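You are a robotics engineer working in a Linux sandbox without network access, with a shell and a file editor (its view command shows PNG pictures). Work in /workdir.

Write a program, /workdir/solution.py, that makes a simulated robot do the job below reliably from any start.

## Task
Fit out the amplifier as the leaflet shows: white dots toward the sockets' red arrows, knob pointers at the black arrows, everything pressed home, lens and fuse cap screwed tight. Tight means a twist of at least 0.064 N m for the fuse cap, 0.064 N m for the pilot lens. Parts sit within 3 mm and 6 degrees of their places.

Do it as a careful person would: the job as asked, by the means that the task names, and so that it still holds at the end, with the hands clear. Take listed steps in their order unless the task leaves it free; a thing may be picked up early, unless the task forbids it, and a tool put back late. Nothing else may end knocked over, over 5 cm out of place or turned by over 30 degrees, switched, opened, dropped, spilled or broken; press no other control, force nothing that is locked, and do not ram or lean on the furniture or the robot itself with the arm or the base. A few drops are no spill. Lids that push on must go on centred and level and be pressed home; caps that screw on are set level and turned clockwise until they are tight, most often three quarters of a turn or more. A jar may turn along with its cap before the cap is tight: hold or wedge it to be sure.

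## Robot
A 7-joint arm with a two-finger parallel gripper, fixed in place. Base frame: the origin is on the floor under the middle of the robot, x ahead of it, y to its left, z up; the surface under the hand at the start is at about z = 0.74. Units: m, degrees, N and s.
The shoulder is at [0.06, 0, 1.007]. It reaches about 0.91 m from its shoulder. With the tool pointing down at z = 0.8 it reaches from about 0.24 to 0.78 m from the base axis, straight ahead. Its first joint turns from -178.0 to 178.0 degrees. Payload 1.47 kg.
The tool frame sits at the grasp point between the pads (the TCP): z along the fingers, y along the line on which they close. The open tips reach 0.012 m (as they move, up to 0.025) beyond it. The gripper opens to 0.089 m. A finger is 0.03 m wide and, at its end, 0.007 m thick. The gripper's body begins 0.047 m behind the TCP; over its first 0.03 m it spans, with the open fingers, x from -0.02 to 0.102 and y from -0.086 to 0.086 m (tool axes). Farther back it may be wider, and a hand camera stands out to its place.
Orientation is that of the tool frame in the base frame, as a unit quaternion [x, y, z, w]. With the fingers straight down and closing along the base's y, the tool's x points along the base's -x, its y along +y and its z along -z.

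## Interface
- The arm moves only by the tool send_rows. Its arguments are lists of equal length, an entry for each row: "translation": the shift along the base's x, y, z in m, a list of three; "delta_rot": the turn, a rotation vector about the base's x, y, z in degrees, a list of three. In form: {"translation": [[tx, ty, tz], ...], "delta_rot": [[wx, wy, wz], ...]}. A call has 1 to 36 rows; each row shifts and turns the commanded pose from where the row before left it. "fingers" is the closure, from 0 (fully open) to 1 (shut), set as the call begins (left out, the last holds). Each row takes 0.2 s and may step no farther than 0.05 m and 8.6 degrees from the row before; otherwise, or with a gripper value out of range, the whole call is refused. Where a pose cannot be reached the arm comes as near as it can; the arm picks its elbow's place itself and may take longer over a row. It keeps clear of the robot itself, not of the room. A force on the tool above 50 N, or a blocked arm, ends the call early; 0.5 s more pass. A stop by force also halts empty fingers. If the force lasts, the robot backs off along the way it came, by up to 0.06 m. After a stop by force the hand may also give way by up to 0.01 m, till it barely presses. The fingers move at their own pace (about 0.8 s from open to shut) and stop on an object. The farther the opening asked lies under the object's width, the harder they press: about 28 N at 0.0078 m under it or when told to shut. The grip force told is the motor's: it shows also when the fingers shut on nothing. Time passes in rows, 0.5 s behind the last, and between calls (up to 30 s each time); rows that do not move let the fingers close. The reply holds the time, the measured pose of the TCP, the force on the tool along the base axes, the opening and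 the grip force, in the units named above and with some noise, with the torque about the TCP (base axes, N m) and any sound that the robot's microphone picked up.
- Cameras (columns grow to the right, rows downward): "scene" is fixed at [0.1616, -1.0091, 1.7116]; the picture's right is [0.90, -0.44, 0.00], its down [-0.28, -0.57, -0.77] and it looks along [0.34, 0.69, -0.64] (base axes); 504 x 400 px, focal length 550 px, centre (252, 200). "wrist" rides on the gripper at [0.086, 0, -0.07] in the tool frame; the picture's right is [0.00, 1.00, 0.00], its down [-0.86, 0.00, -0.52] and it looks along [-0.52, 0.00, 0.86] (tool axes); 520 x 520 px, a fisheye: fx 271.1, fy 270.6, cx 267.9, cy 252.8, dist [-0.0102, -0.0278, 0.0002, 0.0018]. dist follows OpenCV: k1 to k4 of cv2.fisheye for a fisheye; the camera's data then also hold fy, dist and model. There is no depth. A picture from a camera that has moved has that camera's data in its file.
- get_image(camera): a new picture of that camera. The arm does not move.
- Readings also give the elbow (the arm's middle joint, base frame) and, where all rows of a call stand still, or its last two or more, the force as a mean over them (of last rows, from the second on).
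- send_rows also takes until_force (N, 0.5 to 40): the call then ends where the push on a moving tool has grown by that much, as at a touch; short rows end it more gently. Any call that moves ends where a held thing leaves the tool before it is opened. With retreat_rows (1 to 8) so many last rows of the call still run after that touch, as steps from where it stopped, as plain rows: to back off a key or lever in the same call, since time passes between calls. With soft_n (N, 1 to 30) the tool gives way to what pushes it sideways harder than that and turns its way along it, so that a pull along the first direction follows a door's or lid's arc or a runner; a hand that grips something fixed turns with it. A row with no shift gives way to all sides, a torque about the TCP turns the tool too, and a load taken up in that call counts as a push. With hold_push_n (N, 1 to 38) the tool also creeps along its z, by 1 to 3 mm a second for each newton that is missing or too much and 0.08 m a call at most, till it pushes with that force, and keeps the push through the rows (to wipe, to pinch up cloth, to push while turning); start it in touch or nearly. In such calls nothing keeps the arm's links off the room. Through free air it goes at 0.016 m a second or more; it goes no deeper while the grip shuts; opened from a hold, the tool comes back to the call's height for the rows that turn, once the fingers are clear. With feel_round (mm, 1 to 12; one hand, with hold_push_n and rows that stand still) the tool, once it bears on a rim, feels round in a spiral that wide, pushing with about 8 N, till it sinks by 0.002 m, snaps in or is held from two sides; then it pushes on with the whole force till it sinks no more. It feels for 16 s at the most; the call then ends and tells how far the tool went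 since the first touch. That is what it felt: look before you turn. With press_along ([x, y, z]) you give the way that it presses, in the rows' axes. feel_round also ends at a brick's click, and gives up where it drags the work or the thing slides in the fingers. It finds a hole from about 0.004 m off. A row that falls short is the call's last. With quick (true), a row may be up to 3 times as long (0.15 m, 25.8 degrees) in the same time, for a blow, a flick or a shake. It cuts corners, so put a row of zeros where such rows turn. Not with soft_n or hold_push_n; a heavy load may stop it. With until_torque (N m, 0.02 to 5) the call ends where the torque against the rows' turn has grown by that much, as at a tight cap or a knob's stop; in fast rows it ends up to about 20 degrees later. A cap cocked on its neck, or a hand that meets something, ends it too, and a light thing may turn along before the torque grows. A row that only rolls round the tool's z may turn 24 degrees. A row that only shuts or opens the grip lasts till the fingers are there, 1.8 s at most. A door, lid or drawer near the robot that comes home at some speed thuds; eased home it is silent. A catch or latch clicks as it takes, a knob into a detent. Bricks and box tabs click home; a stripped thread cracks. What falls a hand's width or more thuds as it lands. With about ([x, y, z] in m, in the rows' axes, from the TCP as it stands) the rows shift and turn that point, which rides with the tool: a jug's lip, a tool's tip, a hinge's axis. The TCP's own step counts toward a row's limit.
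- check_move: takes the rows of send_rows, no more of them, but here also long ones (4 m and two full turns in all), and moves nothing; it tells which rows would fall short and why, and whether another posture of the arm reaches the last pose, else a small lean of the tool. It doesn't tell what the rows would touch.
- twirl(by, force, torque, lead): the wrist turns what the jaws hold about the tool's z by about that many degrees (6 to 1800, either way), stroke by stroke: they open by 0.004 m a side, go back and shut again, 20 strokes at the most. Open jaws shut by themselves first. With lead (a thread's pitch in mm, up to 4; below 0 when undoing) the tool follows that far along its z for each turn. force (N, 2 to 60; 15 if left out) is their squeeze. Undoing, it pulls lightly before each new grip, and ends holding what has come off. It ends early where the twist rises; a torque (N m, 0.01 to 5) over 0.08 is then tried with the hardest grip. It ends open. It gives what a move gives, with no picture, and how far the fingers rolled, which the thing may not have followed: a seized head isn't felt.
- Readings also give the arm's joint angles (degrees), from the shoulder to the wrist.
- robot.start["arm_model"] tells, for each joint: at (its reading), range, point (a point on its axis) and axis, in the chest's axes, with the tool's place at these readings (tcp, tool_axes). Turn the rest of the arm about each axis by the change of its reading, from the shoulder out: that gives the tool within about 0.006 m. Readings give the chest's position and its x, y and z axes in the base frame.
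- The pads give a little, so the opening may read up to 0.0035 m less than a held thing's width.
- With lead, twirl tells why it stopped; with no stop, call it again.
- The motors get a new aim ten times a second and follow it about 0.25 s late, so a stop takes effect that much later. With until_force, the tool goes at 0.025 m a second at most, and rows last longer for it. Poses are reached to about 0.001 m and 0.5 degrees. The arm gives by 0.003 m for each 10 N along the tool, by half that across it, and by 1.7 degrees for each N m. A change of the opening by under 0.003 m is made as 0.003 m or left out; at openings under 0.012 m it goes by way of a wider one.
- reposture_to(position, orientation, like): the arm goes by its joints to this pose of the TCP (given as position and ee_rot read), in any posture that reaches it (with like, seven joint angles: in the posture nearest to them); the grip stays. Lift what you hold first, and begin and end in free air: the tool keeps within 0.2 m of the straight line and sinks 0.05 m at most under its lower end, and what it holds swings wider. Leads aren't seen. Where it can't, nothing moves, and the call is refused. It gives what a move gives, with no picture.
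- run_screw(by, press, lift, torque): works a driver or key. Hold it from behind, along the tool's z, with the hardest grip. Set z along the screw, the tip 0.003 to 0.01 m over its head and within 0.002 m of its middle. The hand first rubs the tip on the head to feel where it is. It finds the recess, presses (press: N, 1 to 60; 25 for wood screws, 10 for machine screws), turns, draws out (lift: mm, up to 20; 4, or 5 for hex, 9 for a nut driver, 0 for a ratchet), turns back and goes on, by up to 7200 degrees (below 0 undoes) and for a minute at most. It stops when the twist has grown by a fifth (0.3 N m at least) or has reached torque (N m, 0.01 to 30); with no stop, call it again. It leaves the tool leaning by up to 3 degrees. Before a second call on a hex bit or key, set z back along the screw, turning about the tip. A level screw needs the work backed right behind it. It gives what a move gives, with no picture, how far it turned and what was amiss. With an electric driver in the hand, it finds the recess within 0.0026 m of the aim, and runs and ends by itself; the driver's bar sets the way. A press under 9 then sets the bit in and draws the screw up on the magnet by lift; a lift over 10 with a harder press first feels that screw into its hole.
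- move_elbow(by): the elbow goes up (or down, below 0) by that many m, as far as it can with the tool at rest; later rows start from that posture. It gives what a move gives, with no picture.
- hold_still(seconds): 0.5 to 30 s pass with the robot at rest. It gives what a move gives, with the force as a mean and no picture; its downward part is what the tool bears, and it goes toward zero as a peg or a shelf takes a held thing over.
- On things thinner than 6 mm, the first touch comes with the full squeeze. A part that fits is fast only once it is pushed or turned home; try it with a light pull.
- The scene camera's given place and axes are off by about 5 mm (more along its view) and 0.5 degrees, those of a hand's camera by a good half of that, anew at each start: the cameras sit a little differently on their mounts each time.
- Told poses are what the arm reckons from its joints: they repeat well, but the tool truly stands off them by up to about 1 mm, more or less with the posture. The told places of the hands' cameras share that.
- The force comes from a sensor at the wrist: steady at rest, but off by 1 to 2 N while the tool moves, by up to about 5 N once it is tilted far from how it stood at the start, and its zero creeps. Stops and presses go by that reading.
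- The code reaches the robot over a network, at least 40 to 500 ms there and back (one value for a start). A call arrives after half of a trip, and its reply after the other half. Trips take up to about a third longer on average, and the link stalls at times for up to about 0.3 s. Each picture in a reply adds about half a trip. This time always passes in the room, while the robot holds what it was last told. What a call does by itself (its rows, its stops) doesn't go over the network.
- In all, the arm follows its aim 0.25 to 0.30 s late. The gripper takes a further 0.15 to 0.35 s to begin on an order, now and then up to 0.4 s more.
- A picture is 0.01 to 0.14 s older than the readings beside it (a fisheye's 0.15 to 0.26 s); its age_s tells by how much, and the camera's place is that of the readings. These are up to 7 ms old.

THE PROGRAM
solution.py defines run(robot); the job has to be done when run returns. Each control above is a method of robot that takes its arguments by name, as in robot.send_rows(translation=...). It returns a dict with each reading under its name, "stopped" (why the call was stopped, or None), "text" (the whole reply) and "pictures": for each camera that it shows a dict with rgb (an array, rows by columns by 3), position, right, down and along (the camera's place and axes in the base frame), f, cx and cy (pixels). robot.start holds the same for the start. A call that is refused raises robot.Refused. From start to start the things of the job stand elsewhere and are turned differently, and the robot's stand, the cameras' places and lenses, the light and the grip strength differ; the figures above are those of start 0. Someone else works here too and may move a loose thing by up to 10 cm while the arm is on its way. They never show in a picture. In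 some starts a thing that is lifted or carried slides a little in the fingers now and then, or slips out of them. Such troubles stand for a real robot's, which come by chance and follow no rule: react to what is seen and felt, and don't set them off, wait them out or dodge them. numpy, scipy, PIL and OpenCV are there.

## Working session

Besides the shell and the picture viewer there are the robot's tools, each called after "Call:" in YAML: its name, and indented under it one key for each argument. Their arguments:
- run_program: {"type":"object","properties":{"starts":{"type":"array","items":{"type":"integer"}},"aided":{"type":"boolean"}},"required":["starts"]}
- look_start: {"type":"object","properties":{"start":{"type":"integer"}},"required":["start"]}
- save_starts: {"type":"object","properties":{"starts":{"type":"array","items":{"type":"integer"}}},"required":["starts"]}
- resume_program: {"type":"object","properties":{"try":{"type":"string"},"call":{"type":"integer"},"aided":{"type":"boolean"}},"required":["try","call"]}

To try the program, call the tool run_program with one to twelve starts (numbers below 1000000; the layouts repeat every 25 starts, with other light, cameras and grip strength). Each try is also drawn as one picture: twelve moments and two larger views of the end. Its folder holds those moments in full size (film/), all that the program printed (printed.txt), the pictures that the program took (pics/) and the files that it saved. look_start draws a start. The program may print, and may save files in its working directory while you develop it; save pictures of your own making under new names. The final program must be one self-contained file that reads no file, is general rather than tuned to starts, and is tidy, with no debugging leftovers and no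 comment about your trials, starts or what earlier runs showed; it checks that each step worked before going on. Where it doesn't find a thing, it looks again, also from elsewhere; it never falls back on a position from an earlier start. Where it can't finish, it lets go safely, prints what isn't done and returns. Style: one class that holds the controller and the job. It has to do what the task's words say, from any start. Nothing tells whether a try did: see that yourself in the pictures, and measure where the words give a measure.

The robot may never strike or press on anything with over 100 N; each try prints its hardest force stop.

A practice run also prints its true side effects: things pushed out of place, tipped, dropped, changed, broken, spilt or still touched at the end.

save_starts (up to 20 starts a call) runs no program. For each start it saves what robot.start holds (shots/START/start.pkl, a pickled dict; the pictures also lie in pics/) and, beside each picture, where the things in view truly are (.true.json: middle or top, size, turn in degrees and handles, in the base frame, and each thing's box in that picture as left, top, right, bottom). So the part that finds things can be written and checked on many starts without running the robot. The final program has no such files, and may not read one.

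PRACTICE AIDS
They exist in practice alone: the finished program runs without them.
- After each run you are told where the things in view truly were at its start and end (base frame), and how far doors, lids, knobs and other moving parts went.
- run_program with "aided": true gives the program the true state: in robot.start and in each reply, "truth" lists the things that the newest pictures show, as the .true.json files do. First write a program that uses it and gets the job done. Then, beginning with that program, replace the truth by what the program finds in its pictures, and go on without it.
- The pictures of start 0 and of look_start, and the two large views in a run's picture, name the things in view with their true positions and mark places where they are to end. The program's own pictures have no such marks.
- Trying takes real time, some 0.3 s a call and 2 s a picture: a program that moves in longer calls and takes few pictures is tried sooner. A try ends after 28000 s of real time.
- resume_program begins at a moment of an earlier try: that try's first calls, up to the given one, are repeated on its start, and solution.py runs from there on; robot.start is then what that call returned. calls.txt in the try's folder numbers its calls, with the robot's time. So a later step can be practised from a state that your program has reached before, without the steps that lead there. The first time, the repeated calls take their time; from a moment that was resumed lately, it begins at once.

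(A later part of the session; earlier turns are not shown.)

Call:
run_program:
  starts: [43,41]
  aided: true

```text
start 43: the program ran to its end; ended at 299 s after 183 calls; force stops 0; side effects: amp fuse is still touched; picture: runs/034_start43/film.png
truly, at the start (base frame, m): plug-in capacitor middle [0.738, 0.223, 0.765], turned -168.0 degrees; rectifier valve middle [0.716, 0.077, 0.766], turned 103.0 degrees; preamp valve middle [0.78, 0.393, 0.758], turned 105.0 degrees; preamp valve middle [0.583, 0.371, 0.763], turned -161.0 degrees; power valve middle [0.739, -0.009, 0.763], turned -152.0 degrees; power valve middle [0.536, -0.204, 0.763], turned 18.0 degrees; valve shield middle [0.468, 0.352, 0.768], turned 170.0 degrees; valve shield middle [0.695, 0.455, 0.759], turned 75.0 degrees; valve guard middle [0.618, -0.169, 0.777], turned -47.0 degrees; fuse cap middle [0.477, -0.193, 0.76], turned 127.0 degrees; pilot lens middle [0.47, -0.257, 0.757], turned 156.0 degrees; pointer knob middle [0.55, 0.29, 0.756], turned -65.0 degrees; pointer knob middle [0.469, 0.277, 0.756], turned -47.0 degrees; pointer knob middle [0.491, 0.442, 0.749], turned -36.0 degrees
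truly, at the end (base frame, m): cartridge fuse middle [0.502, -0.042, 0.845], turned -30.0 degrees; plug-in capacitor middle [0.737, 0.223, 0.765], turned -168.0 degrees; rectifier valve middle [0.715, 0.077, 0.766], turned 103.0 degrees; preamp valve middle [0.78, 0.393, 0.758], turned 105.0 degrees; preamp valve middle [0.583, 0.37, 0.763], turned -161.0 degrees; power valve middle [0.739, -0.008, 0.763], turned -153.0 degrees; power valve middle [0.536, -0.204, 0.763], turned 18.0 degrees; valve shield middle [0.468, 0.352, 0.768], turned 170.0 degrees; valve shield middle [0.695, 0.455, 0.759], turned 75.0 degrees; valve guard middle [0.618, -0.17, 0.777], turned -47.0 degrees; fuse cap middle [0.477, -0.193, 0.76], turned 127.0 degrees; pilot lens middle [0.47, -0.257, 0.757], turned 156.0 degrees; pointer knob middle [0.55, 0.29, 0.756], turned -65.0 degrees; pointer knob middle [0.469, 0.277, 0.756], turned -47.0 degrees; pointer knob middle [0.491, 0.442, 0.749], turned -36.0 degrees; amplifier chassis middle [0.565, 0.08, 0.809], turned -90.0 degrees
0 +0: 17.8>5.6 (-0.7,1.8) S0.2 S-0.7 | -1: 18.4>5.8 (-0.5,1.7) | +1: 19.0>19.0 (1.2,-0.3) | -2: 18.8>3.9 (-0.8,1.8) | +2: 18.7>18.7 (2.1,0.5) tilt 0
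1.2 +0: 17.2>5.4 (-0.2,2.2) S0.4 S-0.0 | -1: 17.0>5.4 (-0.6,1.8) | +1: 0.8>0.8 (-0.4,1.3) | -2: 1.0>1.0 (-1.1,1.2) | +2: 19.0>18.8 (1.8,1.4) tilt 0
-1.2 +0: 18.7>18.7 (0.2,-1.2) | -1: 18.7>18.6 (-0.3,-0.7) | +1: 18.8>18.6 (1.1,-0.6) | -2: 18.8>18.4 (-1.5,-0.7) | +2: 18.7>18.8 (2.6,-0.7) tilt 0

start 41: the program ran to its end; ended at 270 s after 164 calls; force stops 0; side effects: amp fuse is still touched; picture: runs/034_start41/film.png
truly, at the start (base frame, m): plug-in capacitor middle [0.707, 0.263, 0.764], turned 140.0 degrees; rectifier valve middle [0.667, -0.152, 0.765], turned 5.0 degrees; preamp valve middle [0.599, 0.283, 0.763], turned -168.0 degrees; preamp valve middle [0.548, 0.43, 0.763], turned 121.0 degrees; power valve middle [0.691, 0.02, 0.763], turned 147.0 degrees; power valve middle [0.664, -0.348, 0.755], turned -38.0 degrees; valve shield middle [0.657, 0.443, 0.765], turned 174.0 degrees; valve shield middle [0.705, 0.36, 0.767], turned -150.0 degrees; valve guard middle [0.64, -0.225, 0.798], turned 0.0 degrees; fuse cap middle [0.527, -0.159, 0.76], turned 42.0 degrees; pilot lens middle [0.534, -0.234, 0.757], turned 37.0 degrees; pointer knob middle [0.55, 0.29, 0.756], turned -65.0 degrees; pointer knob middle [0.505, 0.303, 0.756], turned 92.0 degrees; pointer knob middle [0.498, 0.38, 0.756], turned 38.0 degrees; amplifier chassis middle [0.565, 0.08, 0.809], turned -90.0 degrees; brown kit board middle [0.605, 0.08, 0.757], turned -90.0 degrees
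truly, at the end (base frame, m): cartridge fuse middle [0.5, -0.04, 0.846], turned -75.0 degrees; plug-in capacitor middle [0.707, 0.263, 0.764], turned 140.0 degrees; rectifier valve middle [0.667, -0.151, 0.765], turned 5.0 degrees; preamp valve middle [0.599, 0.283, 0.763], turned -168.0 degrees; preamp valve middle [0.548, 0.431, 0.762], turned 123.0 degrees; power valve middle [0.692, 0.02, 0.763], turned 146.0 degrees; power valve middle [0.664, -0.348, 0.755], turned -38.0 degrees; valve shield middle [0.657, 0.443, 0.765], turned 174.0 degrees; valve shield middle [0.705, 0.36, 0.767], turned -150.0 degrees; valve guard middle [0.64, -0.225, 0.798], turned 0.0 degrees; fuse cap middle [0.527, -0.159, 0.76], turned 42.0 degrees; pilot lens middle [0.534, -0.234, 0.757], turned 37.0 degrees; pointer knob middle [0.55, 0.29, 0.756], turned -65.0 degrees; pointer knob middle [0.505, 0.303, 0.756], turned 92.0 degrees; pointer knob middle [0.498, 0.38, 0.756], turned 38.0 degrees; amplifier chassis middle [0.565, 0.08, 0.809], turned -90.0 degrees
0 +0: 17.5>5.5 (1.2,1.2) S0.9 S0.1 | -1: 18.5>18.4 (-0.7,0.1) | +1: 0.9>0.9 (1.1,0.1) | -2: 18.6>18.5 (-1.8,0.3) | +2: 3.4>3.4 (1.4,0.3) S0.1 S-0.3 tilt 4
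1.2 +0: 18.3>18.3 (0.6,1.3) | -1: 18.8>18.7 (-1.1,1.1) | +1: 1.3>1.3 (1.4,0.7) | -2: 18.6>18.6 (-1.9,1.3) | +2: 8.1>8.1 (1.6,1.2) S0.9 S0.6 tilt 5
-1.2 +0: 18.8>18.8 (0.1,-1.2) | -1: 18.7>18.8 (-0.6,-0.8) | +1: 18.4>18.3 (1.1,-1.2) | -2: 18.6>18.6 (-1.9,-1.0) | +2: 17.7>16.5 (2.9,0.1) tilt 6
```

```bash
cd /workdir && grep -h -A1 "^> put_in fuse" runs/02[5-8]_*/log.txt | grep -c . ; grep -h "^< locate" runs/02[5-8]_*/log.txt | grep -E "K\[ *-7[3-7]\.[0-9]* +-2(0[89]|1[01])" | grep -o "q[0-9.]*" | sort | tr '\n' ' '; cat ed.py; sed -n 1,175p src/40_camera.py | grep -n -E "SURROUND|LEAFLET"; grep -n -E "SURROUND|LEAFLET" src/*.py | cut -c1-140
```

```text
86
q0.45 q0.48 q0.49 q0.49 q0.49 q0.51 q0.51 q0.51 q0.51 q0.51 q0.52 q0.53 q0.53 q0.54 q0.54 q0.54 q0.54 q0.54 q0.54 q0.54 q0.54 q0.54 q0.55 q0.55 q0.56 q0.56 q0.57 q0.58 q0.58 q0.59 q0.59 q0.59 q0.60 def sub(f,a,b,n=1):
    f='/workdir/src/'+[x for x in __import__('os').listdir('/workdir/src') if x.startswith(f)][0]
    s=open(f).read();assert a in s,(f,a);open(f,'w').write(s.replace(a,b) if n==0 else s.replace(a,b,n))
def cut(f,a,b,new):
    f='/workdir/src/'+[x for x in __import__('os').listdir('/workdir/src') if x.startswith(f)][0]
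    s=open(f).read();i=s.index(a);k=s.index(b,i+1) if b else len(s);open(f,'w').write(s[:i]+new+s[k:])
src/20_kit.py:26:LEAFLET_FACE = pose((321, -267, 867)) @ turn(Y, 35.8)
src/20_kit.py:27:LEAFLET = [(LEAFLET_FACE, np.array([10, 229, 165])), box(300, 412, -496, -38, TABLE, 850)]
src/20_kit.py:28:BEHIND_LEAFLET = [(LEAFLET_FACE @ pose(42 * X), np.array([42, 222, 165]))]
src/20_kit.py:30:SURROUNDINGS = LEAFLET + SHIRT + [box(-115, 85, 518, 950, TABLE, 1005), box(110, 360, 570, 950, TABLE, 830)]
src/30_control.py:89:        fixed = placed(self.bench, GROUND + HOLDERS + SURROUNDINGS) + placed(self.amp, CHASSIS + FITTINGS)
src/50_see.py:44:        groups.append(placed(self.bench, SURROUNDINGS))
src/50_see.py:138:        fixed = placed(self.bench, GROUND + HOLDERS + BEHIND_LEAFLET) + placed(self.amp, CHASSIS + FITTINGS)
```

```bash
cd /workdir && ls src && wc -l src/*.py && cat build.sh && cat ed.py && cat src/20_kit.py
```

```text
00_head.py
10_util.py
20_kit.py
22_parts.py
24_holds.py
30_control.py
40_camera.py
50_see.py
55_marks.py
60_plan.py
70_skills.py
80_job.py
90_run.py
base0.py
dev.py
vt.py
    24 src/00_head.py
   252 src/10_util.py
    37 src/20_kit.py
   172 src/22_parts.py
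    99 src/24_holds.py
   168 src/30_control.py
   171 src/40_camera.py
   312 src/50_see.py
   167 src/55_marks.py
   184 src/60_plan.py
   212 src/70_skills.py
   249 src/80_job.py
     4 src/90_run.py
    90 src/base0.py
   108 src/dev.py
    47 src/vt.py
  2296 total
#!/bin/sh
# build.sh [experiment file]: without one, the clean program
if [ -n "$1" ]; then cat src/[0-8]*.py src/dev.py "$1" > solution.py; else cat src/[0-9]*.py > solution.py; fi
python3 -m py_compile solution.py && wc -l solution.py
def sub(f,a,b,n=1):
    f='/workdir/src/'+[x for x in __import__('os').listdir('/workdir/src') if x.startswith(f)][0]
    s=open(f).read();assert a in s,(f,a);open(f,'w').write(s.replace(a,b) if n==0 else s.replace(a,b,n))
def cut(f,a,b,new):
    f='/workdir/src/'+[x for x in __import__('os').listdir('/workdir/src') if x.startswith(f)][0]
    s=open(f).read();i=s.index(a);k=s.index(b,i+1) if b else len(s);open(f,'w').write(s[:i]+new+s[k:])

# ---------------------------------------------------------------------------------- the kit

TABLE, BOARD, PLATE, SOCKET_TOP = 740.0, 748.0, 804.0, 818.6
PANEL = (-90.05, -44.2, -153.0, 153.0)
SOCKETS = [(62, -32), (62, 32), (-8, 125), (-8, 62), (-8, -46), (-8, -100)]
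BUSHES = [(-8, -11), (-8, -135)]
SHAFTS = [(-64, 120), (-64, 65), (-64, 10)]
LAMP, HOLDER = (-64, -55), (-64, -118)
RINGS = [(60, 225), (60, 300), (135, 225), (-10, -225), (60, -225), (135, -225)]
POSTS = [(13, -305), (137, -305)]
FUSE_STAND = (-75, -210)
STANDS = {"guard": pose((75, -305, BOARD)), "fuse": pose((*FUSE_STAND, BOARD + 1))}
VALVE_FOOT = 805.5

GROUND = [box(-1500, 1500, -1500, 1500, 600, TABLE), box(-110, 190, -350, 350, 700, BOARD)]
HOLDERS = ([cylinder(x, y, 14.5, BOARD, 762) for x, y in RINGS] + [cylinder(x, y, 7.5, BOARD, 774) for x, y in POSTS]
           + [cylinder(*FUSE_STAND, 7.5, BOARD, 760)])
CHASSIS = [box(-95, 95, -160, 160, BOARD, PLATE),
           box(50, 76, 75, 147, PLATE, 871), box(50, 76, -147, -75, PLATE, 871),
           box(37, 89, 83, 139, PLATE, 863), box(37, 89, -139, -83, PLATE, 863)]
FITTINGS = ([cylinder(x, y, 17.3, PLATE, SOCKET_TOP) for x, y in SOCKETS]
            + [cylinder(x, y, 7.5, PLATE, 817) for x, y in BUSHES]
            + [cylinder(x, y, 3.2, PLATE, 821) for x, y in SHAFTS]
            + [cylinder(*LAMP, 6.5, PLATE, 819), cylinder(*HOLDER, 6.5, PLATE, 824)])
LEAFLET_FACE = pose((321, -267, 867)) @ turn(Y, 35.8)
LEAFLET = [(LEAFLET_FACE, np.array([10, 229, 165])), box(300, 412, -496, -38, TABLE, 850)]
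BEHIND_LEAFLET = [(LEAFLET_FACE @ pose(42 * X), np.array([42, 222, 165]))]
SHIRT = [cylinder(320, 130, 92, TABLE, 812), cylinder(245, 160, 44, TABLE, 775), cylinder(320, 55, 46, TABLE, 790)]
SURROUNDINGS = LEAFLET + SHIRT + [box(-115, 85, 518, 950, TABLE, 1005), box(110, 360, 570, 950, TABLE, 830)]
LABEL = box(-108, -93, 238, 344, BOARD, BOARD + 0.3)
LEADS = box(105, 420, 392, 640, TABLE, TABLE + 4)
TABLE_TOP = (-365, 425, -605, 900)
REGIONS = [((20, 0, 0), (360, 590)), ((0, 0, 0), (95, 160))]  # where parts are sought: round the chassis and on it
SURVEYS = [[(-110, 0), (-110, 290), (160, 290), (170, 0), (150, -280), (-110, -280)],
           [(-200, 130), (-170, 430), (120, 430), (200, 140), (130, -140), (60, -430), (-200, -410), (-200, -140)]]
```

```bash
cd /workdir && cat src/00_head.py src/10_util.py src/22_parts.py src/24_holds.py
```

```text
"""Fits out the valve amplifier kit, step by step as its leaflet shows.

Lengths are in mm and angles in degrees; a pose is a 4 x 4 matrix in the robot's base frame.
The kit's own frame lies under the middle of the chassis, with x to its back and y to its left.
A part's own frame lies at its foot, with z along its axis.
"""
from types import SimpleNamespace

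import cv2
import numpy as np
from scipy.optimize import least_squares
from scipy.spatial.transform import Rotation

X, Y, Z = np.eye(3)
STANDOFF = 50.0  # how far back the hand waits before it closes in on a part
# Where in the hand camera's picture a target may lie, as directions in the tool's axes.
WIDE_AIMS = ((-0.3, 0, 1), (0.1, 0, 1), (-0.25, 0.55, 1), (-0.25, -0.55, 1))
# Where to try for a hole: so far along the pads and across them.
PROBES = [(1.7, 0), (-1.7, 0), (0, 1.4), (0, -1.4), (3.4, 0), (-3.4, 0), (1.7, 1.4), (-1.7, -1.4), (1.7, -1.4),
          (-1.7, 1.4), (5.1, 0), (-5.1, 0), (6.8, 0), (-6.8, 0)]
TIGHT, FIRM = 0.095, 0.125  # twists in N m: the least that counts as tight, and that at which a stroke ends
LEAD = 1.5  # how far the lens and the fuse cap sink in a turn
HOP = 3.0  # the forfeit for laying a part down and taking it anew


# ---------------------------------------------------------------------------------- geometry

def unit(v):
    v = np.asarray(v, float)
    return v / (np.linalg.norm(v, axis=-1, keepdims=True) + 1e-12)


def pose(p=(0, 0, 0), rot=np.eye(3)):
    p, rot = np.asarray(p, float), np.asarray(rot, float)
    out = np.zeros(np.broadcast_shapes(p.shape[:-1], rot.shape[:-2]) + (4, 4))
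    out[..., :3, :3], out[..., :3, 3], out[..., 3, 3] = rot, p, 1
    return out


def turn(axis, degrees=1.0):
    """The pose, or poses, of a turn about an axis through the origin."""
    vector = np.asarray(axis, float) * np.asarray(degrees, float)[..., None]
    rot = Rotation.from_rotvec(vector.reshape(-1, 3), degrees=True).as_matrix()
    return pose(rot=rot.reshape(vector.shape + (3,)))


def along(p, axis, side=X):
    """The pose at p with its z along the axis and its x as near to the side as can be."""
    z = unit(axis)
    y = unit(np.cross(z, np.asarray(side) + 1e-6 * np.array([1, 2, 3])))
    return pose(p, np.stack(np.broadcast_arrays(np.cross(y, z), y, z), -1))


def apply(frame, points):
    points = np.asarray(points, float)
    if points.ndim == 1:
        return frame[..., :3, :3] @ points + frame[..., :3, 3]
    return points @ np.swapaxes(frame[..., :3, :3], -1, -2) + frame[..., None, :3, 3]


def invert(frame):
    rot = np.swapaxes(frame[..., :3, :3], -1, -2)
    return pose(-(rot @ frame[..., :3, 3:])[..., 0], rot)


def heading(v):
    return np.degrees(np.arctan2(v[..., 1], v[..., 0]))


def level(degrees):
    a = np.radians(degrees)
    return np.stack([np.cos(a), np.sin(a), np.zeros_like(a)], -1)


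def lean(v):
    return np.degrees(np.arccos(np.clip(unit(v)[..., 2], -1, 1)))


def wrap(degrees):
    return (degrees + 180) % 360 - 180


def grid(*axes):
    return [a.ravel() for a in np.meshgrid(*[np.asarray(a, float) for a in axes], indexing="ij")]


def box(x0, x1, y0, y1, z0, z1):
    """A solid is a pose and its half sizes: three for a box, radius and half length for a cylinder."""
    return pose(((x0 + x1) / 2, (y0 + y1) / 2, (z0 + z1) / 2)), np.array([x1 - x0, y1 - y0, z1 - z0]) / 2


def cylinder(x, y, radius, z0, z1):
    return pose((x, y, (z0 + z1) / 2)), np.array([radius, (z1 - z0) / 2])


def placed(frame, solids):
    return [(frame @ at, half) for at, half in solids]


def distance(points, solids, limit=30.0):
    """Signed distance of points (..., 3) from the nearest solid, up to the limit."""
    flat = points.reshape(-1, 3).astype(np.float32)
    out = np.full(len(flat), limit, np.float32)
    low, high = flat.min(0, initial=np.inf), flat.max(0, initial=-np.inf)
    for at, half in solids:
        reach = np.abs(at[:3, :3]) @ (half if len(half) == 3 else half[[0, 0, 1]]) + limit
        a, b = at[:3, 3] - reach, at[:3, 3] + reach
        if (a > high).any() or (b < low).any():
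            continue
        near = np.flatnonzero((flat[:, 2] < b[2]) & (flat[:, 0] > a[0]) & (flat[:, 0] < b[0])
                              & (flat[:, 1] > a[1]) & (flat[:, 1] < b[1]))
        local = ((flat[near] - at[:3, 3]) @ at[:3, :3]).T
        if len(half) == 2:
            local = np.stack([np.hypot(local[0], local[1]), local[2]])
        over = np.abs(local) - half[:, None]
        gap = np.sqrt((np.maximum(over, 0) ** 2).sum(0)) + np.minimum(over.max(0), 0)
        out[near] = np.minimum(out[near], gap)
    return out.reshape(points.shape[:-1])


def clearance(frames, balls, solids, limit=20.0):
    """The least gap between the solids and balls (x, y, z, radius) that ride on each of the frames."""
    gaps = distance(apply(frames, balls[:, :3]), solids, limit + balls[:, 3].max()) - balls[:, 3]
    return np.minimum(gaps.min(-1), limit)


# ---------------------------------------------------------------------------------- the arm

LINKS = np.array([[0, 0, 0], [0, 0, 293], [52.5, 0, 0], [-77.5, 0, 342.5], [0, 0, 0], [-76, 0, 97], [0, 0, 149.8]])
JOINT_LOW = np.array([-170, -110, -170, 29, -168, -90, -168])
JOINT_HIGH = np.array([170, 112, 170, 175, 168, 160, 168])
HALF_TURN = turn(Z, 180)


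def forward(shoulder, joints):
    """The tool's pose and the places of the seven joints."""
    frame, places = pose(shoulder), []
    for i, link in enumerate(LINKS):
        frame = frame @ turn(Y if i % 2 else Z, joints[..., i])
        places.append(frame[..., :3, 3])
        frame = frame @ pose(link)
    return frame @ HALF_TURN, np.stack(places, -2)


def arm_plane(shoulder, tools, roll):
    """For given angles of the last joint: the first, second and fourth joint and the wrist's axis."""
    c, s = np.cos(roll)[..., None], np.sin(roll)[..., None]
    x, y, z, p = (tools[..., :3, i] for i in range(4))
    wrist = p - shoulder - (LINKS[5, 2] + LINKS[6, 2]) * z - LINKS[5, 0] * (s * y - c * x)
    upper, fore = 1j * LINKS[2, 0] + LINKS[1, 2], 1j * LINKS[3, 0] + LINKS[3, 2]
    goal = 1j * np.hypot(wrist[..., 0], wrist[..., 1]) + wrist[..., 2]
    bend = (abs(goal) ** 2 - abs(upper) ** 2 - abs(fore) ** 2) / (2 * abs(upper) * abs(fore))
    elbow = np.arccos(np.clip(bend, -1, 1)) + np.angle(upper / fore)
    pitch = np.angle(goal / (upper + fore * np.exp(1j * elbow)))
    swing = np.arctan2(wrist[..., 1], wrist[..., 0])
    axis = -s * x - c * y
    ahead = axis[..., 0] * np.cos(swing) + axis[..., 1] * np.sin(swing)
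    return swing, pitch, elbow, axis, ahead * np.sin(pitch + elbow) + axis[..., 2] * np.cos(pitch + elbow)


def inverse(shoulder, tools):
    """All postures with the elbow up that reach the tool poses, and the pose that each belongs to."""
    rolls = np.radians(np.linspace(JOINT_LOW[6], JOINT_HIGH[6], 29))
    skew = arm_plane(shoulder, tools[:, None], rolls)[4]
    which, step = np.nonzero(skew[:, :-1] * skew[:, 1:] <= 0)
    tools, low, high, sign = tools[which], rolls[step], rolls[step + 1], np.sign(skew[which, step])
    for _ in range(12):
        roll = (low + high) / 2
        swing, pitch, elbow, axis, skew = arm_plane(shoulder, tools, roll)
        low, high = np.where(skew * sign > 0, roll, low), np.where(skew * sign > 0, high, roll)
    fore = (turn(Z, np.degrees(swing)) @ turn(Y, np.degrees(pitch + elbow)))[:, :3, :3]
    axis, z = np.einsum("nij,ni->nj", fore, axis), np.einsum("nij,ni->nj", fore, tools[:, :3, 2])
    twist = np.arctan2(-axis[:, 0], axis[:, 1])
    nod = np.arctan2(z[:, 0] * np.cos(twist) + z[:, 1] * np.sin(twist), z[:, 2])
    joints = np.degrees(np.stack([swing, pitch, 0 * swing, elbow, twist, nod, roll], -1))
    good = ((joints > JOINT_LOW) & (joints < JOINT_HIGH)).all(1) & (np.abs(joints[:, 5]) > 14)
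    return joints[good], which[good]


def arm_balls(places):
    """Centres and radii of balls that cover the arm from its elbow to its flange."""
    fore = [places[..., 3, :] + t * (places[..., 5, :] - places[..., 3, :]) for t in np.linspace(0, 1, 6)]
    wrist = [places[..., 5, :] + t * (places[..., 6, :] - places[..., 5, :]) for t in (0.3, 0.6)]
    return np.stack(fore + wrist, -2), np.array([85, 90, 85, 80, 80, 80, 75, 60])


def fingertips(opening):
    """How far the tips reach beyond the grasp point."""
    return np.sqrt(55 ** 2 - (opening / 2 - 9) ** 2) - 30.3


def hand_balls(opening):
    """Balls (x, y, z, radius) in the tool frame that cover the fingers, the gripper and the camera."""
    inner, tip = opening / 2, fingertips(opening)
    crank = np.arcsin((inner - 9) / 55) + 0.42
    finger = [(x, inner + 3.5, tip - back, 3.5) for x in (-12, -4, 4, 12) for back in (3, 10)]
    finger += [(x, inner + 3.5, tip - back, 3.5) for x in (-12, 12) for back in (17, 24, 32)]
    finger += [(x, inner + 7.5, tip - back, 6.5) for x in (-3, 3) for back in (15, 25, 35)]
    finger += [(x, inner + 10, tip - 44, 8) for x in (-8, 8)]
    finger += [(0, inner + 18, tip - 49, 10), (0, inner + 26, tip - 59, 10)]
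    finger += [(0, 35 + length * np.sin(crank), length * np.cos(crank) - 90.7, 9.5) for length in (22, 36, 50)]
    body = [(x, y, -56, 11) for x in (-14, 14) for y in (-39, -20, 0, 20, 39)]
    body += [(0, y, z, r) for y in (-28, 0, 28) for z, r in ((-74, 27), (-97, 30))]
    body += [(0, y, -122, 36) for y in (-12, 12)] + [(0, 0, -150, 43), (0, 0, -178, 56), (0, -44, -158, 12)]
    body += [(x, y, z, 11) for x, z in ((-33, -88), (-46, -88), (-46, -106)) for y in (-8, 8)]
    body += [(90, 0, -80, 22), (68, 0, -105, 12), (52, 0, -120, 12)]
    return np.array(finger + [(x, -y, z, r) for x, y, z, r in finger] + body)


# ---------------------------------------------------------------------------------- pictures

def project(view, points):
    """Pixel columns and rows of points in a view."""
    local = (points - view.pose[:3, 3]) @ view.pose[:3, :3]
    x, y, z = local[..., 0], local[..., 1], local[..., 2]
    if view.dist is None:
        scale = 1 / np.maximum(z, 1e-3)
    else:
        r = np.hypot(x, y) + 1e-9
        t = np.minimum(np.arctan2(r, z), 1.6)
        k, t2 = view.dist, t * t
        scale = t * (1 + t2 * (k[0] + t2 * (k[1] + t2 * (k[2] + t2 * k[3])))) / r
    return np.stack([view.fx * x * scale + view.cx, view.fy * y * scale + view.cy], -1)


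def sample(image, pixels):
    """An image's values at pixels (..., 2); zero outside of it."""
    count = pixels.size // 2
    flat = np.zeros((-(-count // 1024) * 1024, 2), np.float32)
    flat[:count] = pixels.reshape(-1, 2)
    values = cv2.remap(image, flat.reshape(-1, 1024, 2), None, cv2.INTER_LINEAR)
    return values.reshape(len(flat), -1)[:count].reshape(pixels.shape[:-1] + image.shape[2:])


def plan_view(frame, half_x, half_y, step):
    """A raster of points in a frame's x-y plane, with rows along x and columns along y."""
    x, y = np.meshgrid(np.arange(-half_x, half_x + 1e-6, step), np.arange(-half_y, half_y + 1e-6, step), indexing="ij")
    return apply(frame, np.stack([x, y, 0 * x], -1))


def pixel_rays(view, step):
    """The directions in which every step-th pixel of a view looks."""
    rows, columns = np.mgrid[:view.rgb.shape[0]:step, :view.rgb.shape[1]:step] + (step - 1) / 2
    x, y = (columns - view.cx) / view.fx, (rows - view.cy) / view.fy
    r = np.hypot(x, y) + 1e-9
    t = np.arctan(r) if view.dist is None else r
    for _ in range(0 if view.dist is None else 5):
        t = r / (1 + np.polyval([*view.dist[::-1], 0], t * t))
    return np.stack([x / r * np.sin(t), y / r * np.sin(t), np.cos(t)], -1) @ view.pose[:3, :3].T


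def enlarge(image, view):
    """An image brought to the size of a view's picture."""
    return cv2.resize(image, view.rgb.shape[1::-1], interpolation=cv2.INTER_NEAREST)


def cast(origin, rays, solids):
    """How far each ray goes till it meets a solid, and which one that is."""
    flat = rays.reshape(-1, 3).astype(np.float32)
    depth, which = np.full(len(flat), 5000, np.float32), np.full(len(flat), -1)
    for index, (at, half) in enumerate(solids):
        offset, size = at[:3, 3] - origin, np.linalg.norm(half)
        span = np.linalg.norm(offset)
        near = np.flatnonzero(flat @ offset >= (np.sqrt(span ** 2 - size ** 2) if span > size else -span))
        o, d = -offset @ at[:3, :3], flat[near] @ at[:3, :3] + 1e-9
        faces = 3 if len(half) == 3 else 1
        walls = [(side * half[-faces:] - o[-faces:]) / d[:, -faces:] for side in (-1, 1)]
        enter, leave = np.minimum(*walls).max(1), np.maximum(*walls).min(1)
        if len(half) == 2:
            a, b = (d[:, :2] ** 2).sum(1), d[:, :2] @ o[:2]
            root = np.sqrt(np.maximum(b * b - a * (o[:2] @ o[:2] - half[0] ** 2), 0))
            enter, leave = np.maximum(enter, (-b - root) / a), np.minimum(leave, (root - b) / a)
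        hit = (enter < leave) & (enter > 0) & (enter < depth[near])
        depth[near[hit]], which[near[hit]] = enter[hit], index
    return depth.reshape(rays.shape[:-1]), which.reshape(rays.shape[:-1])


# ---------------------------------------------------------------------------------- the parts' looks

# Colours as seen against a neutral table: mean and spread of log brightness, log red/green and log blue/green.
COLOURS = {
    "table": [(0.00, 0.00, 0.00, 0.08, 0.014, 0.016), (-0.25, 0.005, -0.015, 0.20, 0.018, 0.022)],
    "board": [(-0.58, 0.18, -0.15, 0.13, 0.02, 0.025), (-0.95, 0.19, -0.16, 0.27, 0.028, 0.038)],
    "plate": [(-0.66, -0.10, 0.12, 0.30, 0.03, 0.03), (-1.45, 0.04, -0.02, 0.25, 0.06, 0.06)],
    "gold": [(0.07, 0.06, -0.15, 0.20, 0.025, 0.04), (0.25, 0.01, -0.07, 0.10, 0.025, 0.06)],
    "white": [(0.12, 0.01, 0.01, 0.14, 0.02, 0.025), (-0.40, 0.04, -0.02, 0.35, 0.035, 0.04)],
    "red": [(-0.90, 1.20, 0.01, 0.22, 0.25, 0.06), (-0.50, 0.72, 0.02, 0.22, 0.24, 0.05)],
    "wine": [(-1.67, 1.30, 0.12, 0.30, 0.35, 0.08), (-1.40, 0.35, 0.03, 0.45, 0.20, 0.07)],
    "rust": [(-1.00, 0.49, -0.37, 0.27, 0.07, 0.08), (-0.67, 0.34, -0.18, 0.23, 0.07, 0.07)],
    "blue": [(-0.82, -0.34, 0.36, 0.55, 0.14, 0.09), (-0.93, -0.59, 0.51, 0.35, 0.10, 0.06)],
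    "black": [(-1.10, 0.02, 0.015, 0.33, 0.028, 0.032), (-1.50, 0.08, -0.045, 0.33, 0.045, 0.05)],
    "dark": [(-2.60, 0.00, 0.00, 0.50, 0.08, 0.08), (-1.50, 0.02, 0.00, 0.45, 0.045, 0.05)],
    "grey": [(-0.68, 0.01, 0.02, 0.30, 0.025, 0.03), (-1.08, 0.08, -0.05, 0.27, 0.045, 0.045)],
    "metal": [(0.00, 0.00, 0.03, 0.28, 0.02, 0.028), (-0.48, 0.05, -0.02, 0.20, 0.045, 0.045)],
    "chrome": [(-0.22, 0.01, 0.01, 0.28, 0.03, 0.03), (-0.80, 0.15, -0.09, 0.28, 0.06, 0.08)],
    "cream": [(0.12, 0.04, -0.07, 0.10, 0.015, 0.025), (-0.20, 0.06, -0.10, 0.22, 0.022, 0.03)],
}
MATERIALS = ["red", "rust", "blue", "wine", "black", "dark", "grey", "metal", "chrome", "cream", "white", "any"]
TO_COLOUR = np.float32([[1 / 3, 1 / 3, 1 / 3], [1, -1, 0], [0, -1, 1]])
# What may lie behind a part: whether it goes with the chassis, its solids and its colours. Table and board come first.
BACKDROPS = [(False, [box(*TABLE_TOP, 700, TABLE)], ["table"]), (False, GROUND[1:], ["board"]),
< truncated lines 302-303 >
...),
             (True, CHASSIS[:1], ["plate", "gold", "black"]), (True, CHASSIS[1:], ["black", "grey"]),
             (True, FITTINGS, ["white", "black", "gold"])]


def likelihoods(colour, board, glare):
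    """How likely each pixel's colour is for each material, given the pixels that show the board and those of glare."""
    likely = {"any": 10.0}
    for name, modes in COLOURS.items():
        modes = np.float32(modes)
        if name == "board" and board.sum() > 4000:
            modes[:, 1:3] += np.clip(np.median(colour[board][::5, 1:], 0) - modes[0, 1:3], -0.04, 0.04)
        squares = [cv2.transform(((colour - mode[:3]) / mode[3:]) ** 2, np.ones((1, 3), np.float32)) for mode in modes]
        likely[name] = sum(np.exp(-0.5 * square) / (2 * mode[3:].prod()) for square, mode in zip(squares, modes))
    for name in ("cream", "white", "metal", "chrome", "gold"):
        likely[name] += np.float32(1200 if name == "cream" else 600) * glare
    return likely


def round_kind(name, count, key, bands, outline):
    """A part that is round about its axis.

    A band (z0, r0, z1, r1, material) is a strip of its coloured surface, listed from the foot's middle outward
    and up; the outline's corners (z, r) give its silhouette and, as cylinders, the room that it takes.
    The key is the colour by which it is sought, at the height "show"; "least" is the quality of a fit that counts.
    Its spots (place, normal, area, material) and edges (place, direction, two normals, length) are laid over views.
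    """
    height, radius = outline[-1][0], max(r for _, r in outline)
    pitch, spots, edges = max(radius / 3.6, 2), [], []
    for z0, r0, z1, r1, material in bands:
        length = np.hypot(z1 - z0, r1 - r0)
        rows = max(1, round(length / pitch))
        for t in (np.arange(rows) + 0.5) / rows:
            z, r = z0 + t * (z1 - z0), r0 + t * (r1 - r0)
            count_round = 2 * max(2, round(np.pi * r / pitch))
            for out in level((np.arange(count_round) + 0.5) * 360 / count_round):
                normal = ((z1 - z0) * out - (r1 - r0) * Z) / length
                if out[0] > 0 or r0 != r1:
                    area = 2 * np.pi * r * length / rows / count_round
                    spots.append((*(r * out + z * Z), *normal, area, MATERIALS.index(material)))
    for (z0, r0), (z1, r1) in zip(outline, outline[1:]):
        length = np.hypot(z1 - z0, r1 - r0)
        if z1 - z0 > 0.9 * length > 0 and r0 > 0.7 * radius:
            rows = max(1, round(length / 6))
            edges += [(0, side * (r0 + t * (r1 - r0)), z0 + t * (z1 - z0), 0, side * (r1 - r0) / length, 1,
                       1, 0, 0, 1, 0, 0, length / rows) for t in (np.arange(rows) + 0.5) / rows for side in (-1, 1)]
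    for z0, r0, z1, r1, _ in bands:
        if r0 == r1 > 0.7 * radius:
            edges += [(*(r0 * out + z * Z), *np.cross(Z, out), *out, 0, 0, end, np.pi * r0 / 8)
                      for z, end in ((z0, -1), (z1, 1)) for out in level(np.arange(11.0, 360, 22.5))]
    solids = [cylinder(0, 0, max(r0, r1), z0, z1) for (z0, r0), (z1, r1) in zip(outline, outline[1:]) if z1 > z0]
    stations = [(z0 + t * (z1 - z0), r0 + t * (r1 - r0)) for (z0, r0), (z1, r1) in zip(outline, outline[1:])
                if z1 > z0 for t in np.linspace(0, 1, 2 + int((z1 - z0) / 14))]
    skin = np.array([r * out + z * Z for z, r in stations for out in level(np.arange(0.0, 360, 45))])
    return SimpleNamespace(name=name, count=count, key=key, round=True, keyed=outline[0][1] < radius / 2, standing=None,
                           height=height, radius=radius, show=min(1.3 * radius, 28), least=0.4, dot=22,
                           spots=np.array(spots), edges=np.array(edges), solids=solids, skin=skin)


def valve_kind(name, count, colour, base, glass, anode):
    """A valve: a base of some colour between two heights, the outline of its glass, and the heights of its anode."""
    (low, high), (shoulder, radius), (top, crown) = base, *glass[-2:]
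    bands = [(4, 9, low - 1, 9, "any"), (low, 10, low, 15.3, colour), (low, 15.3, high, 15.3, colour),
             (anode[0], 6, anode[1], 6, "grey"), (shoulder, radius - 1, top - 2, crown + 1, "grey"),
             (top - 2, crown + 1, top, 0, "grey")]
    outline = [(0, 4), (3, 4), (3, 10), (low, 10), (low, 15.3), (high, 15.3)] + glass
    return round_kind(name, count, colour, bands, outline)


def collar(kind, bands):
    """The well coloured bands round a valve's white dot, as a kind of their own."""
    kind.collar = round_kind(kind.name, 0, kind.key, bands, [(z, r) for z0, r, z1, _, _ in bands for z in (z0, z1)])


def standing_shield():
    """A standing shield's side mirrors the table; its lid with the dark hole is what shows."""
    bands = [(0, 19.5, 77, 19.5, "any"), (78, 19, 78, 7.5, "metal"), (78, 5, 78, 0, "dark")]
    kind = round_kind("shield", 0, "dark", bands, [(0, 19.5), (78, 19.5)])
    kind.spots = kind.spots[kind.spots[:, 5] > 0.5]
    kind.spots[:, 6] *= np.where(kind.spots[:, 7] == MATERIALS.index("dark"), 8, 0.4)
    hole = [(*(5.8 * out + 78 * Z), *np.cross(Z, out), *Z, *Z, 8) for out in level(np.arange(0.0, 360, 22.5))]
    kind.edges, kind.show = np.vstack([kind.edges[kind.edges[:, 2] > 40], hole]), 78
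    return kind


def guard_kind():
    def rod(a, b, width, material="black"):
        length = np.linalg.norm(np.subtract(b, a))
        rows = round(length / 9)
        return [(*(a + t * np.subtract(b, a)), 0, 0, 0, width * length / rows, MATERIALS.index(material))
                for t in (np.arange(rows) + 0.5) / rows]

    spots, edges = [], []
    for side in (-1, 1):
        for dx, dy in ((2.6, 0), (-2.6, 0), (0, 2.6), (0, -2.6)):
            spots += rod((62 * side + dx, dy, 0), (62 * side + dx, dy, 99), 4)
        spots += rod((-52, 21 * side, 52), (52, 21 * side, 52), 4) + rod((-67, 21 * side, 100), (67, 21 * side, 100), 4)
        for x in range(-50, 51, 10):
            spots += rod((x, 21 * side, 54), (x, 21 * side, 99), 1.5)
        edges += [(x, 22 * side, 101, 1, 0, 0, 0, 0, 1, 0, side, 0, 8) for x in range(-64, 65, 8)]
        edges += [(68 * side, y, 101, 0, 1, 0, 0, 0, 1, side, 0, 0, 6) for y in range(-18, 19, 6)]
    spots += [(x, y, 101, 0, 0, 1, 100, MATERIALS.index("grey")) for x in range(-63, 64, 9) for y in (-17, -6, 6, 17)]
    solids = [cylinder(x, 0, 4, 0, 99) for x in (-62, 62)]
    solids += [box(-68, 68, -22, 22, 98, 101), box(-52, 52, -22, 22, 50, 99)]
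    skin = [(x, 0, z) for x in (-62, 62) for z in range(0, 99, 11)]
    skin += [(x, y, z) for y in (-22, 22) for z, end in ((50, 52), (67, 52), (84, 52), (101, 68))
             for x in np.linspace(-end, end, 9)]
    return SimpleNamespace(name="guard", count=1, key="black", round=False, keyed=False, standing=None,
                           height=101, radius=70, show=28, least=0.5,
                           spots=np.array(spots), edges=np.array(edges), solids=solids, skin=np.array(skin, float))


GUARD = guard_kind()
RECTIFIER = valve_kind("rectifier", 1, "rust", (12, 32),
                       [(32, 15), (50, 18.5), (82, 18.5), (88, 17.5), (99, 8)], (40, 81))
PREAMP = valve_kind("preamp valve", 2, "red", (13, 33.5), [(33.5, 14), (60, 14), (70, 7)], (41, 52))
POWER = valve_kind("power valve", 2, "black", (13, 33.5), [(33.5, 14.8), (80, 14.6), (90, 7)], (41, 73))
CAPACITOR = round_kind("capacitor", 1, "blue", [
    (4, 9, 12, 9, "any"), (13, 10, 13, 15.3, "black"), (13, 15.3, 24.5, 15.3, "black"), (24.5, 16.4, 80, 16.4, "blue"),
    (80, 16.4, 80, 13, "blue"), (80, 13, 80, 0, "metal")],
    [(0, 4), (3, 4), (3, 10), (13, 10), (13, 15.3), (24.5, 15.3), (24.5, 16.4), (80, 16.4)])
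SHIELD = round_kind("shield", 2, "metal", [
    (0, 0, 0, 18, "grey"), (0, 19.5, 77, 19.5, "metal"), (78, 19, 78, 5, "metal"), (78, 4, 78, 0, "dark")],
    [(0, 19.5), (78, 19.5)])
KNOB = round_kind("knob", 3, "cream", [
    (0, 0, 0, 11.6, "cream"), (0, 11.6, 17, 11.6, "cream"), (17, 11.6, 17, 0, "cream")], [(0, 11.6), (17, 11.6)])
CAP = round_kind("fuse cap", 1, "black", [
    (0, 0, 0, 10.4, "black"), (0, 10.4, 23, 10.4, "black"), (24, 10.4, 24, 5.5, "black"), (24, 5, 24, 0, "white")],
    [(0, 10.4), (24, 10.4)])
LENS = round_kind("lens", 1, "red", [
    (0, 0, 0, 7, "wine"), (0, 7.5, 0, 10.4, "metal"), (0, 10.4, 12, 10.4, "chrome"), (12, 10.4, 12, 8.6, "metal"),
    (12, 8.6, 17, 6, "red"), (17, 6, 19, 0, "red")], [(0, 10.4), (12, 10.4), (12, 8.6), (17, 6), (19, 2)])
FUSE = round_kind("fuse", 1, "metal", [
    (0, 3, 6, 3, "chrome"), (6, 2.8, 26, 2.8, "any"), (26, 3, 32, 3, "chrome"), (32, 3, 32, 0, "metal")],
    [(0, 3), (32, 3)])
SHIELD.standing, SHIELD.least, KNOB.least, CAPACITOR.dot = standing_shield(), 0.3, 0.3, 19
collar(RECTIFIER, [(13, 15.3, 31, 15.3, "rust")])
collar(PREAMP, [(14, 15.3, 32.5, 15.3, "red")])
collar(POWER, [(14, 15.3, 32.5, 15.3, "black")])
collar(CAPACITOR, [(14, 15.3, 24.5, 15.3, "black"), (24.5, 16.4, 50, 16.4, "blue")])
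STANDERS = [SHIELD, KNOB, CAP, LENS]  # the parts that stand on their own feet
KINDS = [GUARD, CAPACITOR, PREAMP, RECTIFIER, SHIELD, KNOB, POWER, CAP, LENS, FUSE]


def middle(kind, at):
    return apply(at, kind.height / 2 * Z)


def upturned(kind, at):
    """The pose of a part that lies in the same place with its ends swapped."""
    return at @ pose(kind.height * Z) @ turn(X, 180)


# ---------------------------------------------------------------------------------- ways to hold the parts

def find_holds(kind, width, opening, frame, marks, enough, anchors, pitches, pads):
    """Tool poses in a part's frame that close the fingers along a frame's y, their widths and their forfeits.

    The marks in that frame's x-z plane are where the pads can bear; so many of them are enough for a firm hold.
    An anchor comes to lie on the pads so far aside of their middle and so deep behind their tips.
    """
    anchor, pitch, flip, pad = grid(range(len(anchors)), pitches, (0, 180), range(len(pads)))
    corner = np.where(np.sin(np.radians(2 * pitch + 1)) * (90 - flip) > 0, 1, -1)
    side, depth = np.array(pads)[pad.astype(int)].T
    tip = fingertips(width)
    tools = (pose(np.array(anchors)[anchor.astype(int)]) @ turn(Y, 180 + pitch) @ turn(Z, flip)
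             @ pose(np.stack([-corner * side, 0 * side, depth - tip], -1)))
    x, _, z = np.moveaxis(apply(invert(tools), marks), -1, 0)
    bearing = np.clip(np.min([15 - np.abs(x), tip - z - width / 25, z - tip + 36], 0) / min(4, width / 4), 0, 1)
    firm = bearing.sum(1) / enough
    tools = frame @ tools
    lever = np.linalg.norm(apply(tools, (0, 0, tip - 10)) - 0.55 * kind.height * Z, axis=1)
    forfeits = (4 * np.maximum(1 - firm, 0) + lever / 70 + np.abs(side) / 25 + np.maximum(5 - depth, 0) * (width > 10)
                + 2 * np.maximum(-clearance(tools, hand_balls(width), kind.solids) - 0.8, 0))
    keep = (firm > 0.55) & (clearance(tools, hand_balls(opening), kind.solids) > 1) & (
        (side == 0) | (pitch % 90 > 0) | ((pitch == 0) & (kind in (CAP, LENS))))
    return tools[keep], np.full(keep.sum(), width), forfeits[keep]


def grips(opening, rolls, *found):
    """A set of holds, how far the fingers open for them, and the turns of the part that leave it as it is."""
    holds, widths, forfeits = (np.concatenate(column) for column in zip(*found))
    return SimpleNamespace(opening=opening, rolls=rolls, holds=holds, widths=widths, forfeits=forfeits)


def resting(kind, turns):
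    """The poses in which a part, turned so, rests on a floor with its middle over the origin."""
    poses = turns @ pose(-kind.height / 2 * Z)
    return pose(-apply(poses, kind.skin)[..., 2].min(-1)[..., None] * Z) @ poses


def set_handling(kind, width, barrel, anchors, tilt):
    """Adds to a round kind the poses in which it lies and the ways to hold it.

    The usual holds are firm ones on its barrel. The spare ones, shallow or near its ends, get it out of tight places.
    """
    def holds(across, span, enough, anchors, pitches, pads):
        marks = np.outer(np.arange(*span), Z)
        return find_holds(kind, across, opening, np.eye(4), marks, enough, np.outer(anchors, Z), pitches, pads)

    kind.anchors, kind.width, opening = anchors, width, width + (8 if width > 10 else 12)
    pads = PADS + [(-7, 7), (-10, 5), (0, 5)] * (kind.height < 30) + [(0, 2), (13, 1.5)] * (width < 10)
    enough = min(19, 0.65 * (barrel[1] - barrel[0]))
    kind.usual = grips(opening, turn(Z, np.arange(0, 360, 15)),
                       holds(width, barrel, enough, anchors, np.arange(0, 181, 15), pads))
    kind.spares = [grips(opening, turn(Z, np.arange(0, 360, 7.5)), *(
        holds(across, span, 0.55 * enough, np.arange(span[0] - 7, span[1] + 8, 6), np.arange(30, 151, 15), SPARE_PADS)
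        for across, span in [(width, barrel)] + [(30.6, (13, 33))] * (kind in (RECTIFIER, PREAMP))))]
    kind.rests = resting(kind, turn(Z, np.arange(0, 360, 30)) @ turn(Y, -tilt))
    if kind in (KNOB, CAP, LENS):
        kind.rests = pose(7 * Z) @ kind.rests  # so that a finger's corner may reach below them


def set_guard_handling(kind):
    """The guard is held across its barred sides or between its top and its lower rails; as a last resort by a leg."""
    def holds(step, pads):
        x, z = grid(np.arange(-50, 51, 5), np.arange(52, 101, 4))
        anchors = [(x, 0, z) for x in np.arange(-40, 41, 4 * step) for z in (76, 88)]
        sides = find_holds(kind, 44, 60, np.eye(4), np.stack([x, 0 * x, z], -1), 20,
                           anchors, np.arange(-120, 121, 15), pads)
        x, z = grid(np.arange(-51, 52), (-21, 21))
        anchors = [(x, 0, z) for x in np.arange(-30, 31, 3 * step) for z in (-18, 18)]
        rails = find_holds(kind, 51, 60, pose((0, 0, 75.5)) @ turn(X, 90), np.stack([x, 0 * x, z], -1), 19,
                           anchors, np.arange(0, 360, 15), pads)
        return grips(60, rolls, sides, rails)

    rolls = turn(Z, np.array([0, 180]))
    legs = [find_holds(kind, 8, 24, pose(62 * X) @ turn(Z, roll), np.outer(np.arange(99), Z), 24,
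                       np.outer((16, 25, 32), Z), np.arange(30, 151, 15), PADS[:2]) for roll in range(0, 360, 20)]
    kind.usual, kind.spares = holds(5, PADS), [holds(2, [(0, 5), (0, 20), (10, 4)]), grips(24, rolls, *legs)]
    lying = turn(Z, np.arange(0, 360, 30))[:, None] @ np.array([turn(X, 90), turn(Y, 90)])
    kind.rests = resting(kind, lying.reshape(-1, 4, 4))


PADS, SPARE_PADS = [(0, 8), (0, 14), (7, 7), (10, 5)], [(0, 3.5), (0, 5), (0, 8), (10, 4)]
set_handling(RECTIFIER, 37, (50, 85), (62, 72), 86)
set_handling(CAPACITOR, 32.8, (25, 80), (38, 52, 66), 90)
set_handling(PREAMP, 28, (34, 61), (40, 50), 93)
set_handling(POWER, 29.6, (14, 81), (30, 52, 68), 91)
set_handling(SHIELD, 39, (0, 78), (20, 42, 64), 90)
set_handling(KNOB, 23.2, (0, 17), (6, 10.5, 13), 90)
set_handling(CAP, 20.8, (0, 24), (12, 17), 90)
set_handling(LENS, 20.8, (0, 12), (6, 9.8), 75)
set_handling(FUSE, 6, (14, 32), (27,), 90)
set_guard_handling(GUARD)
```

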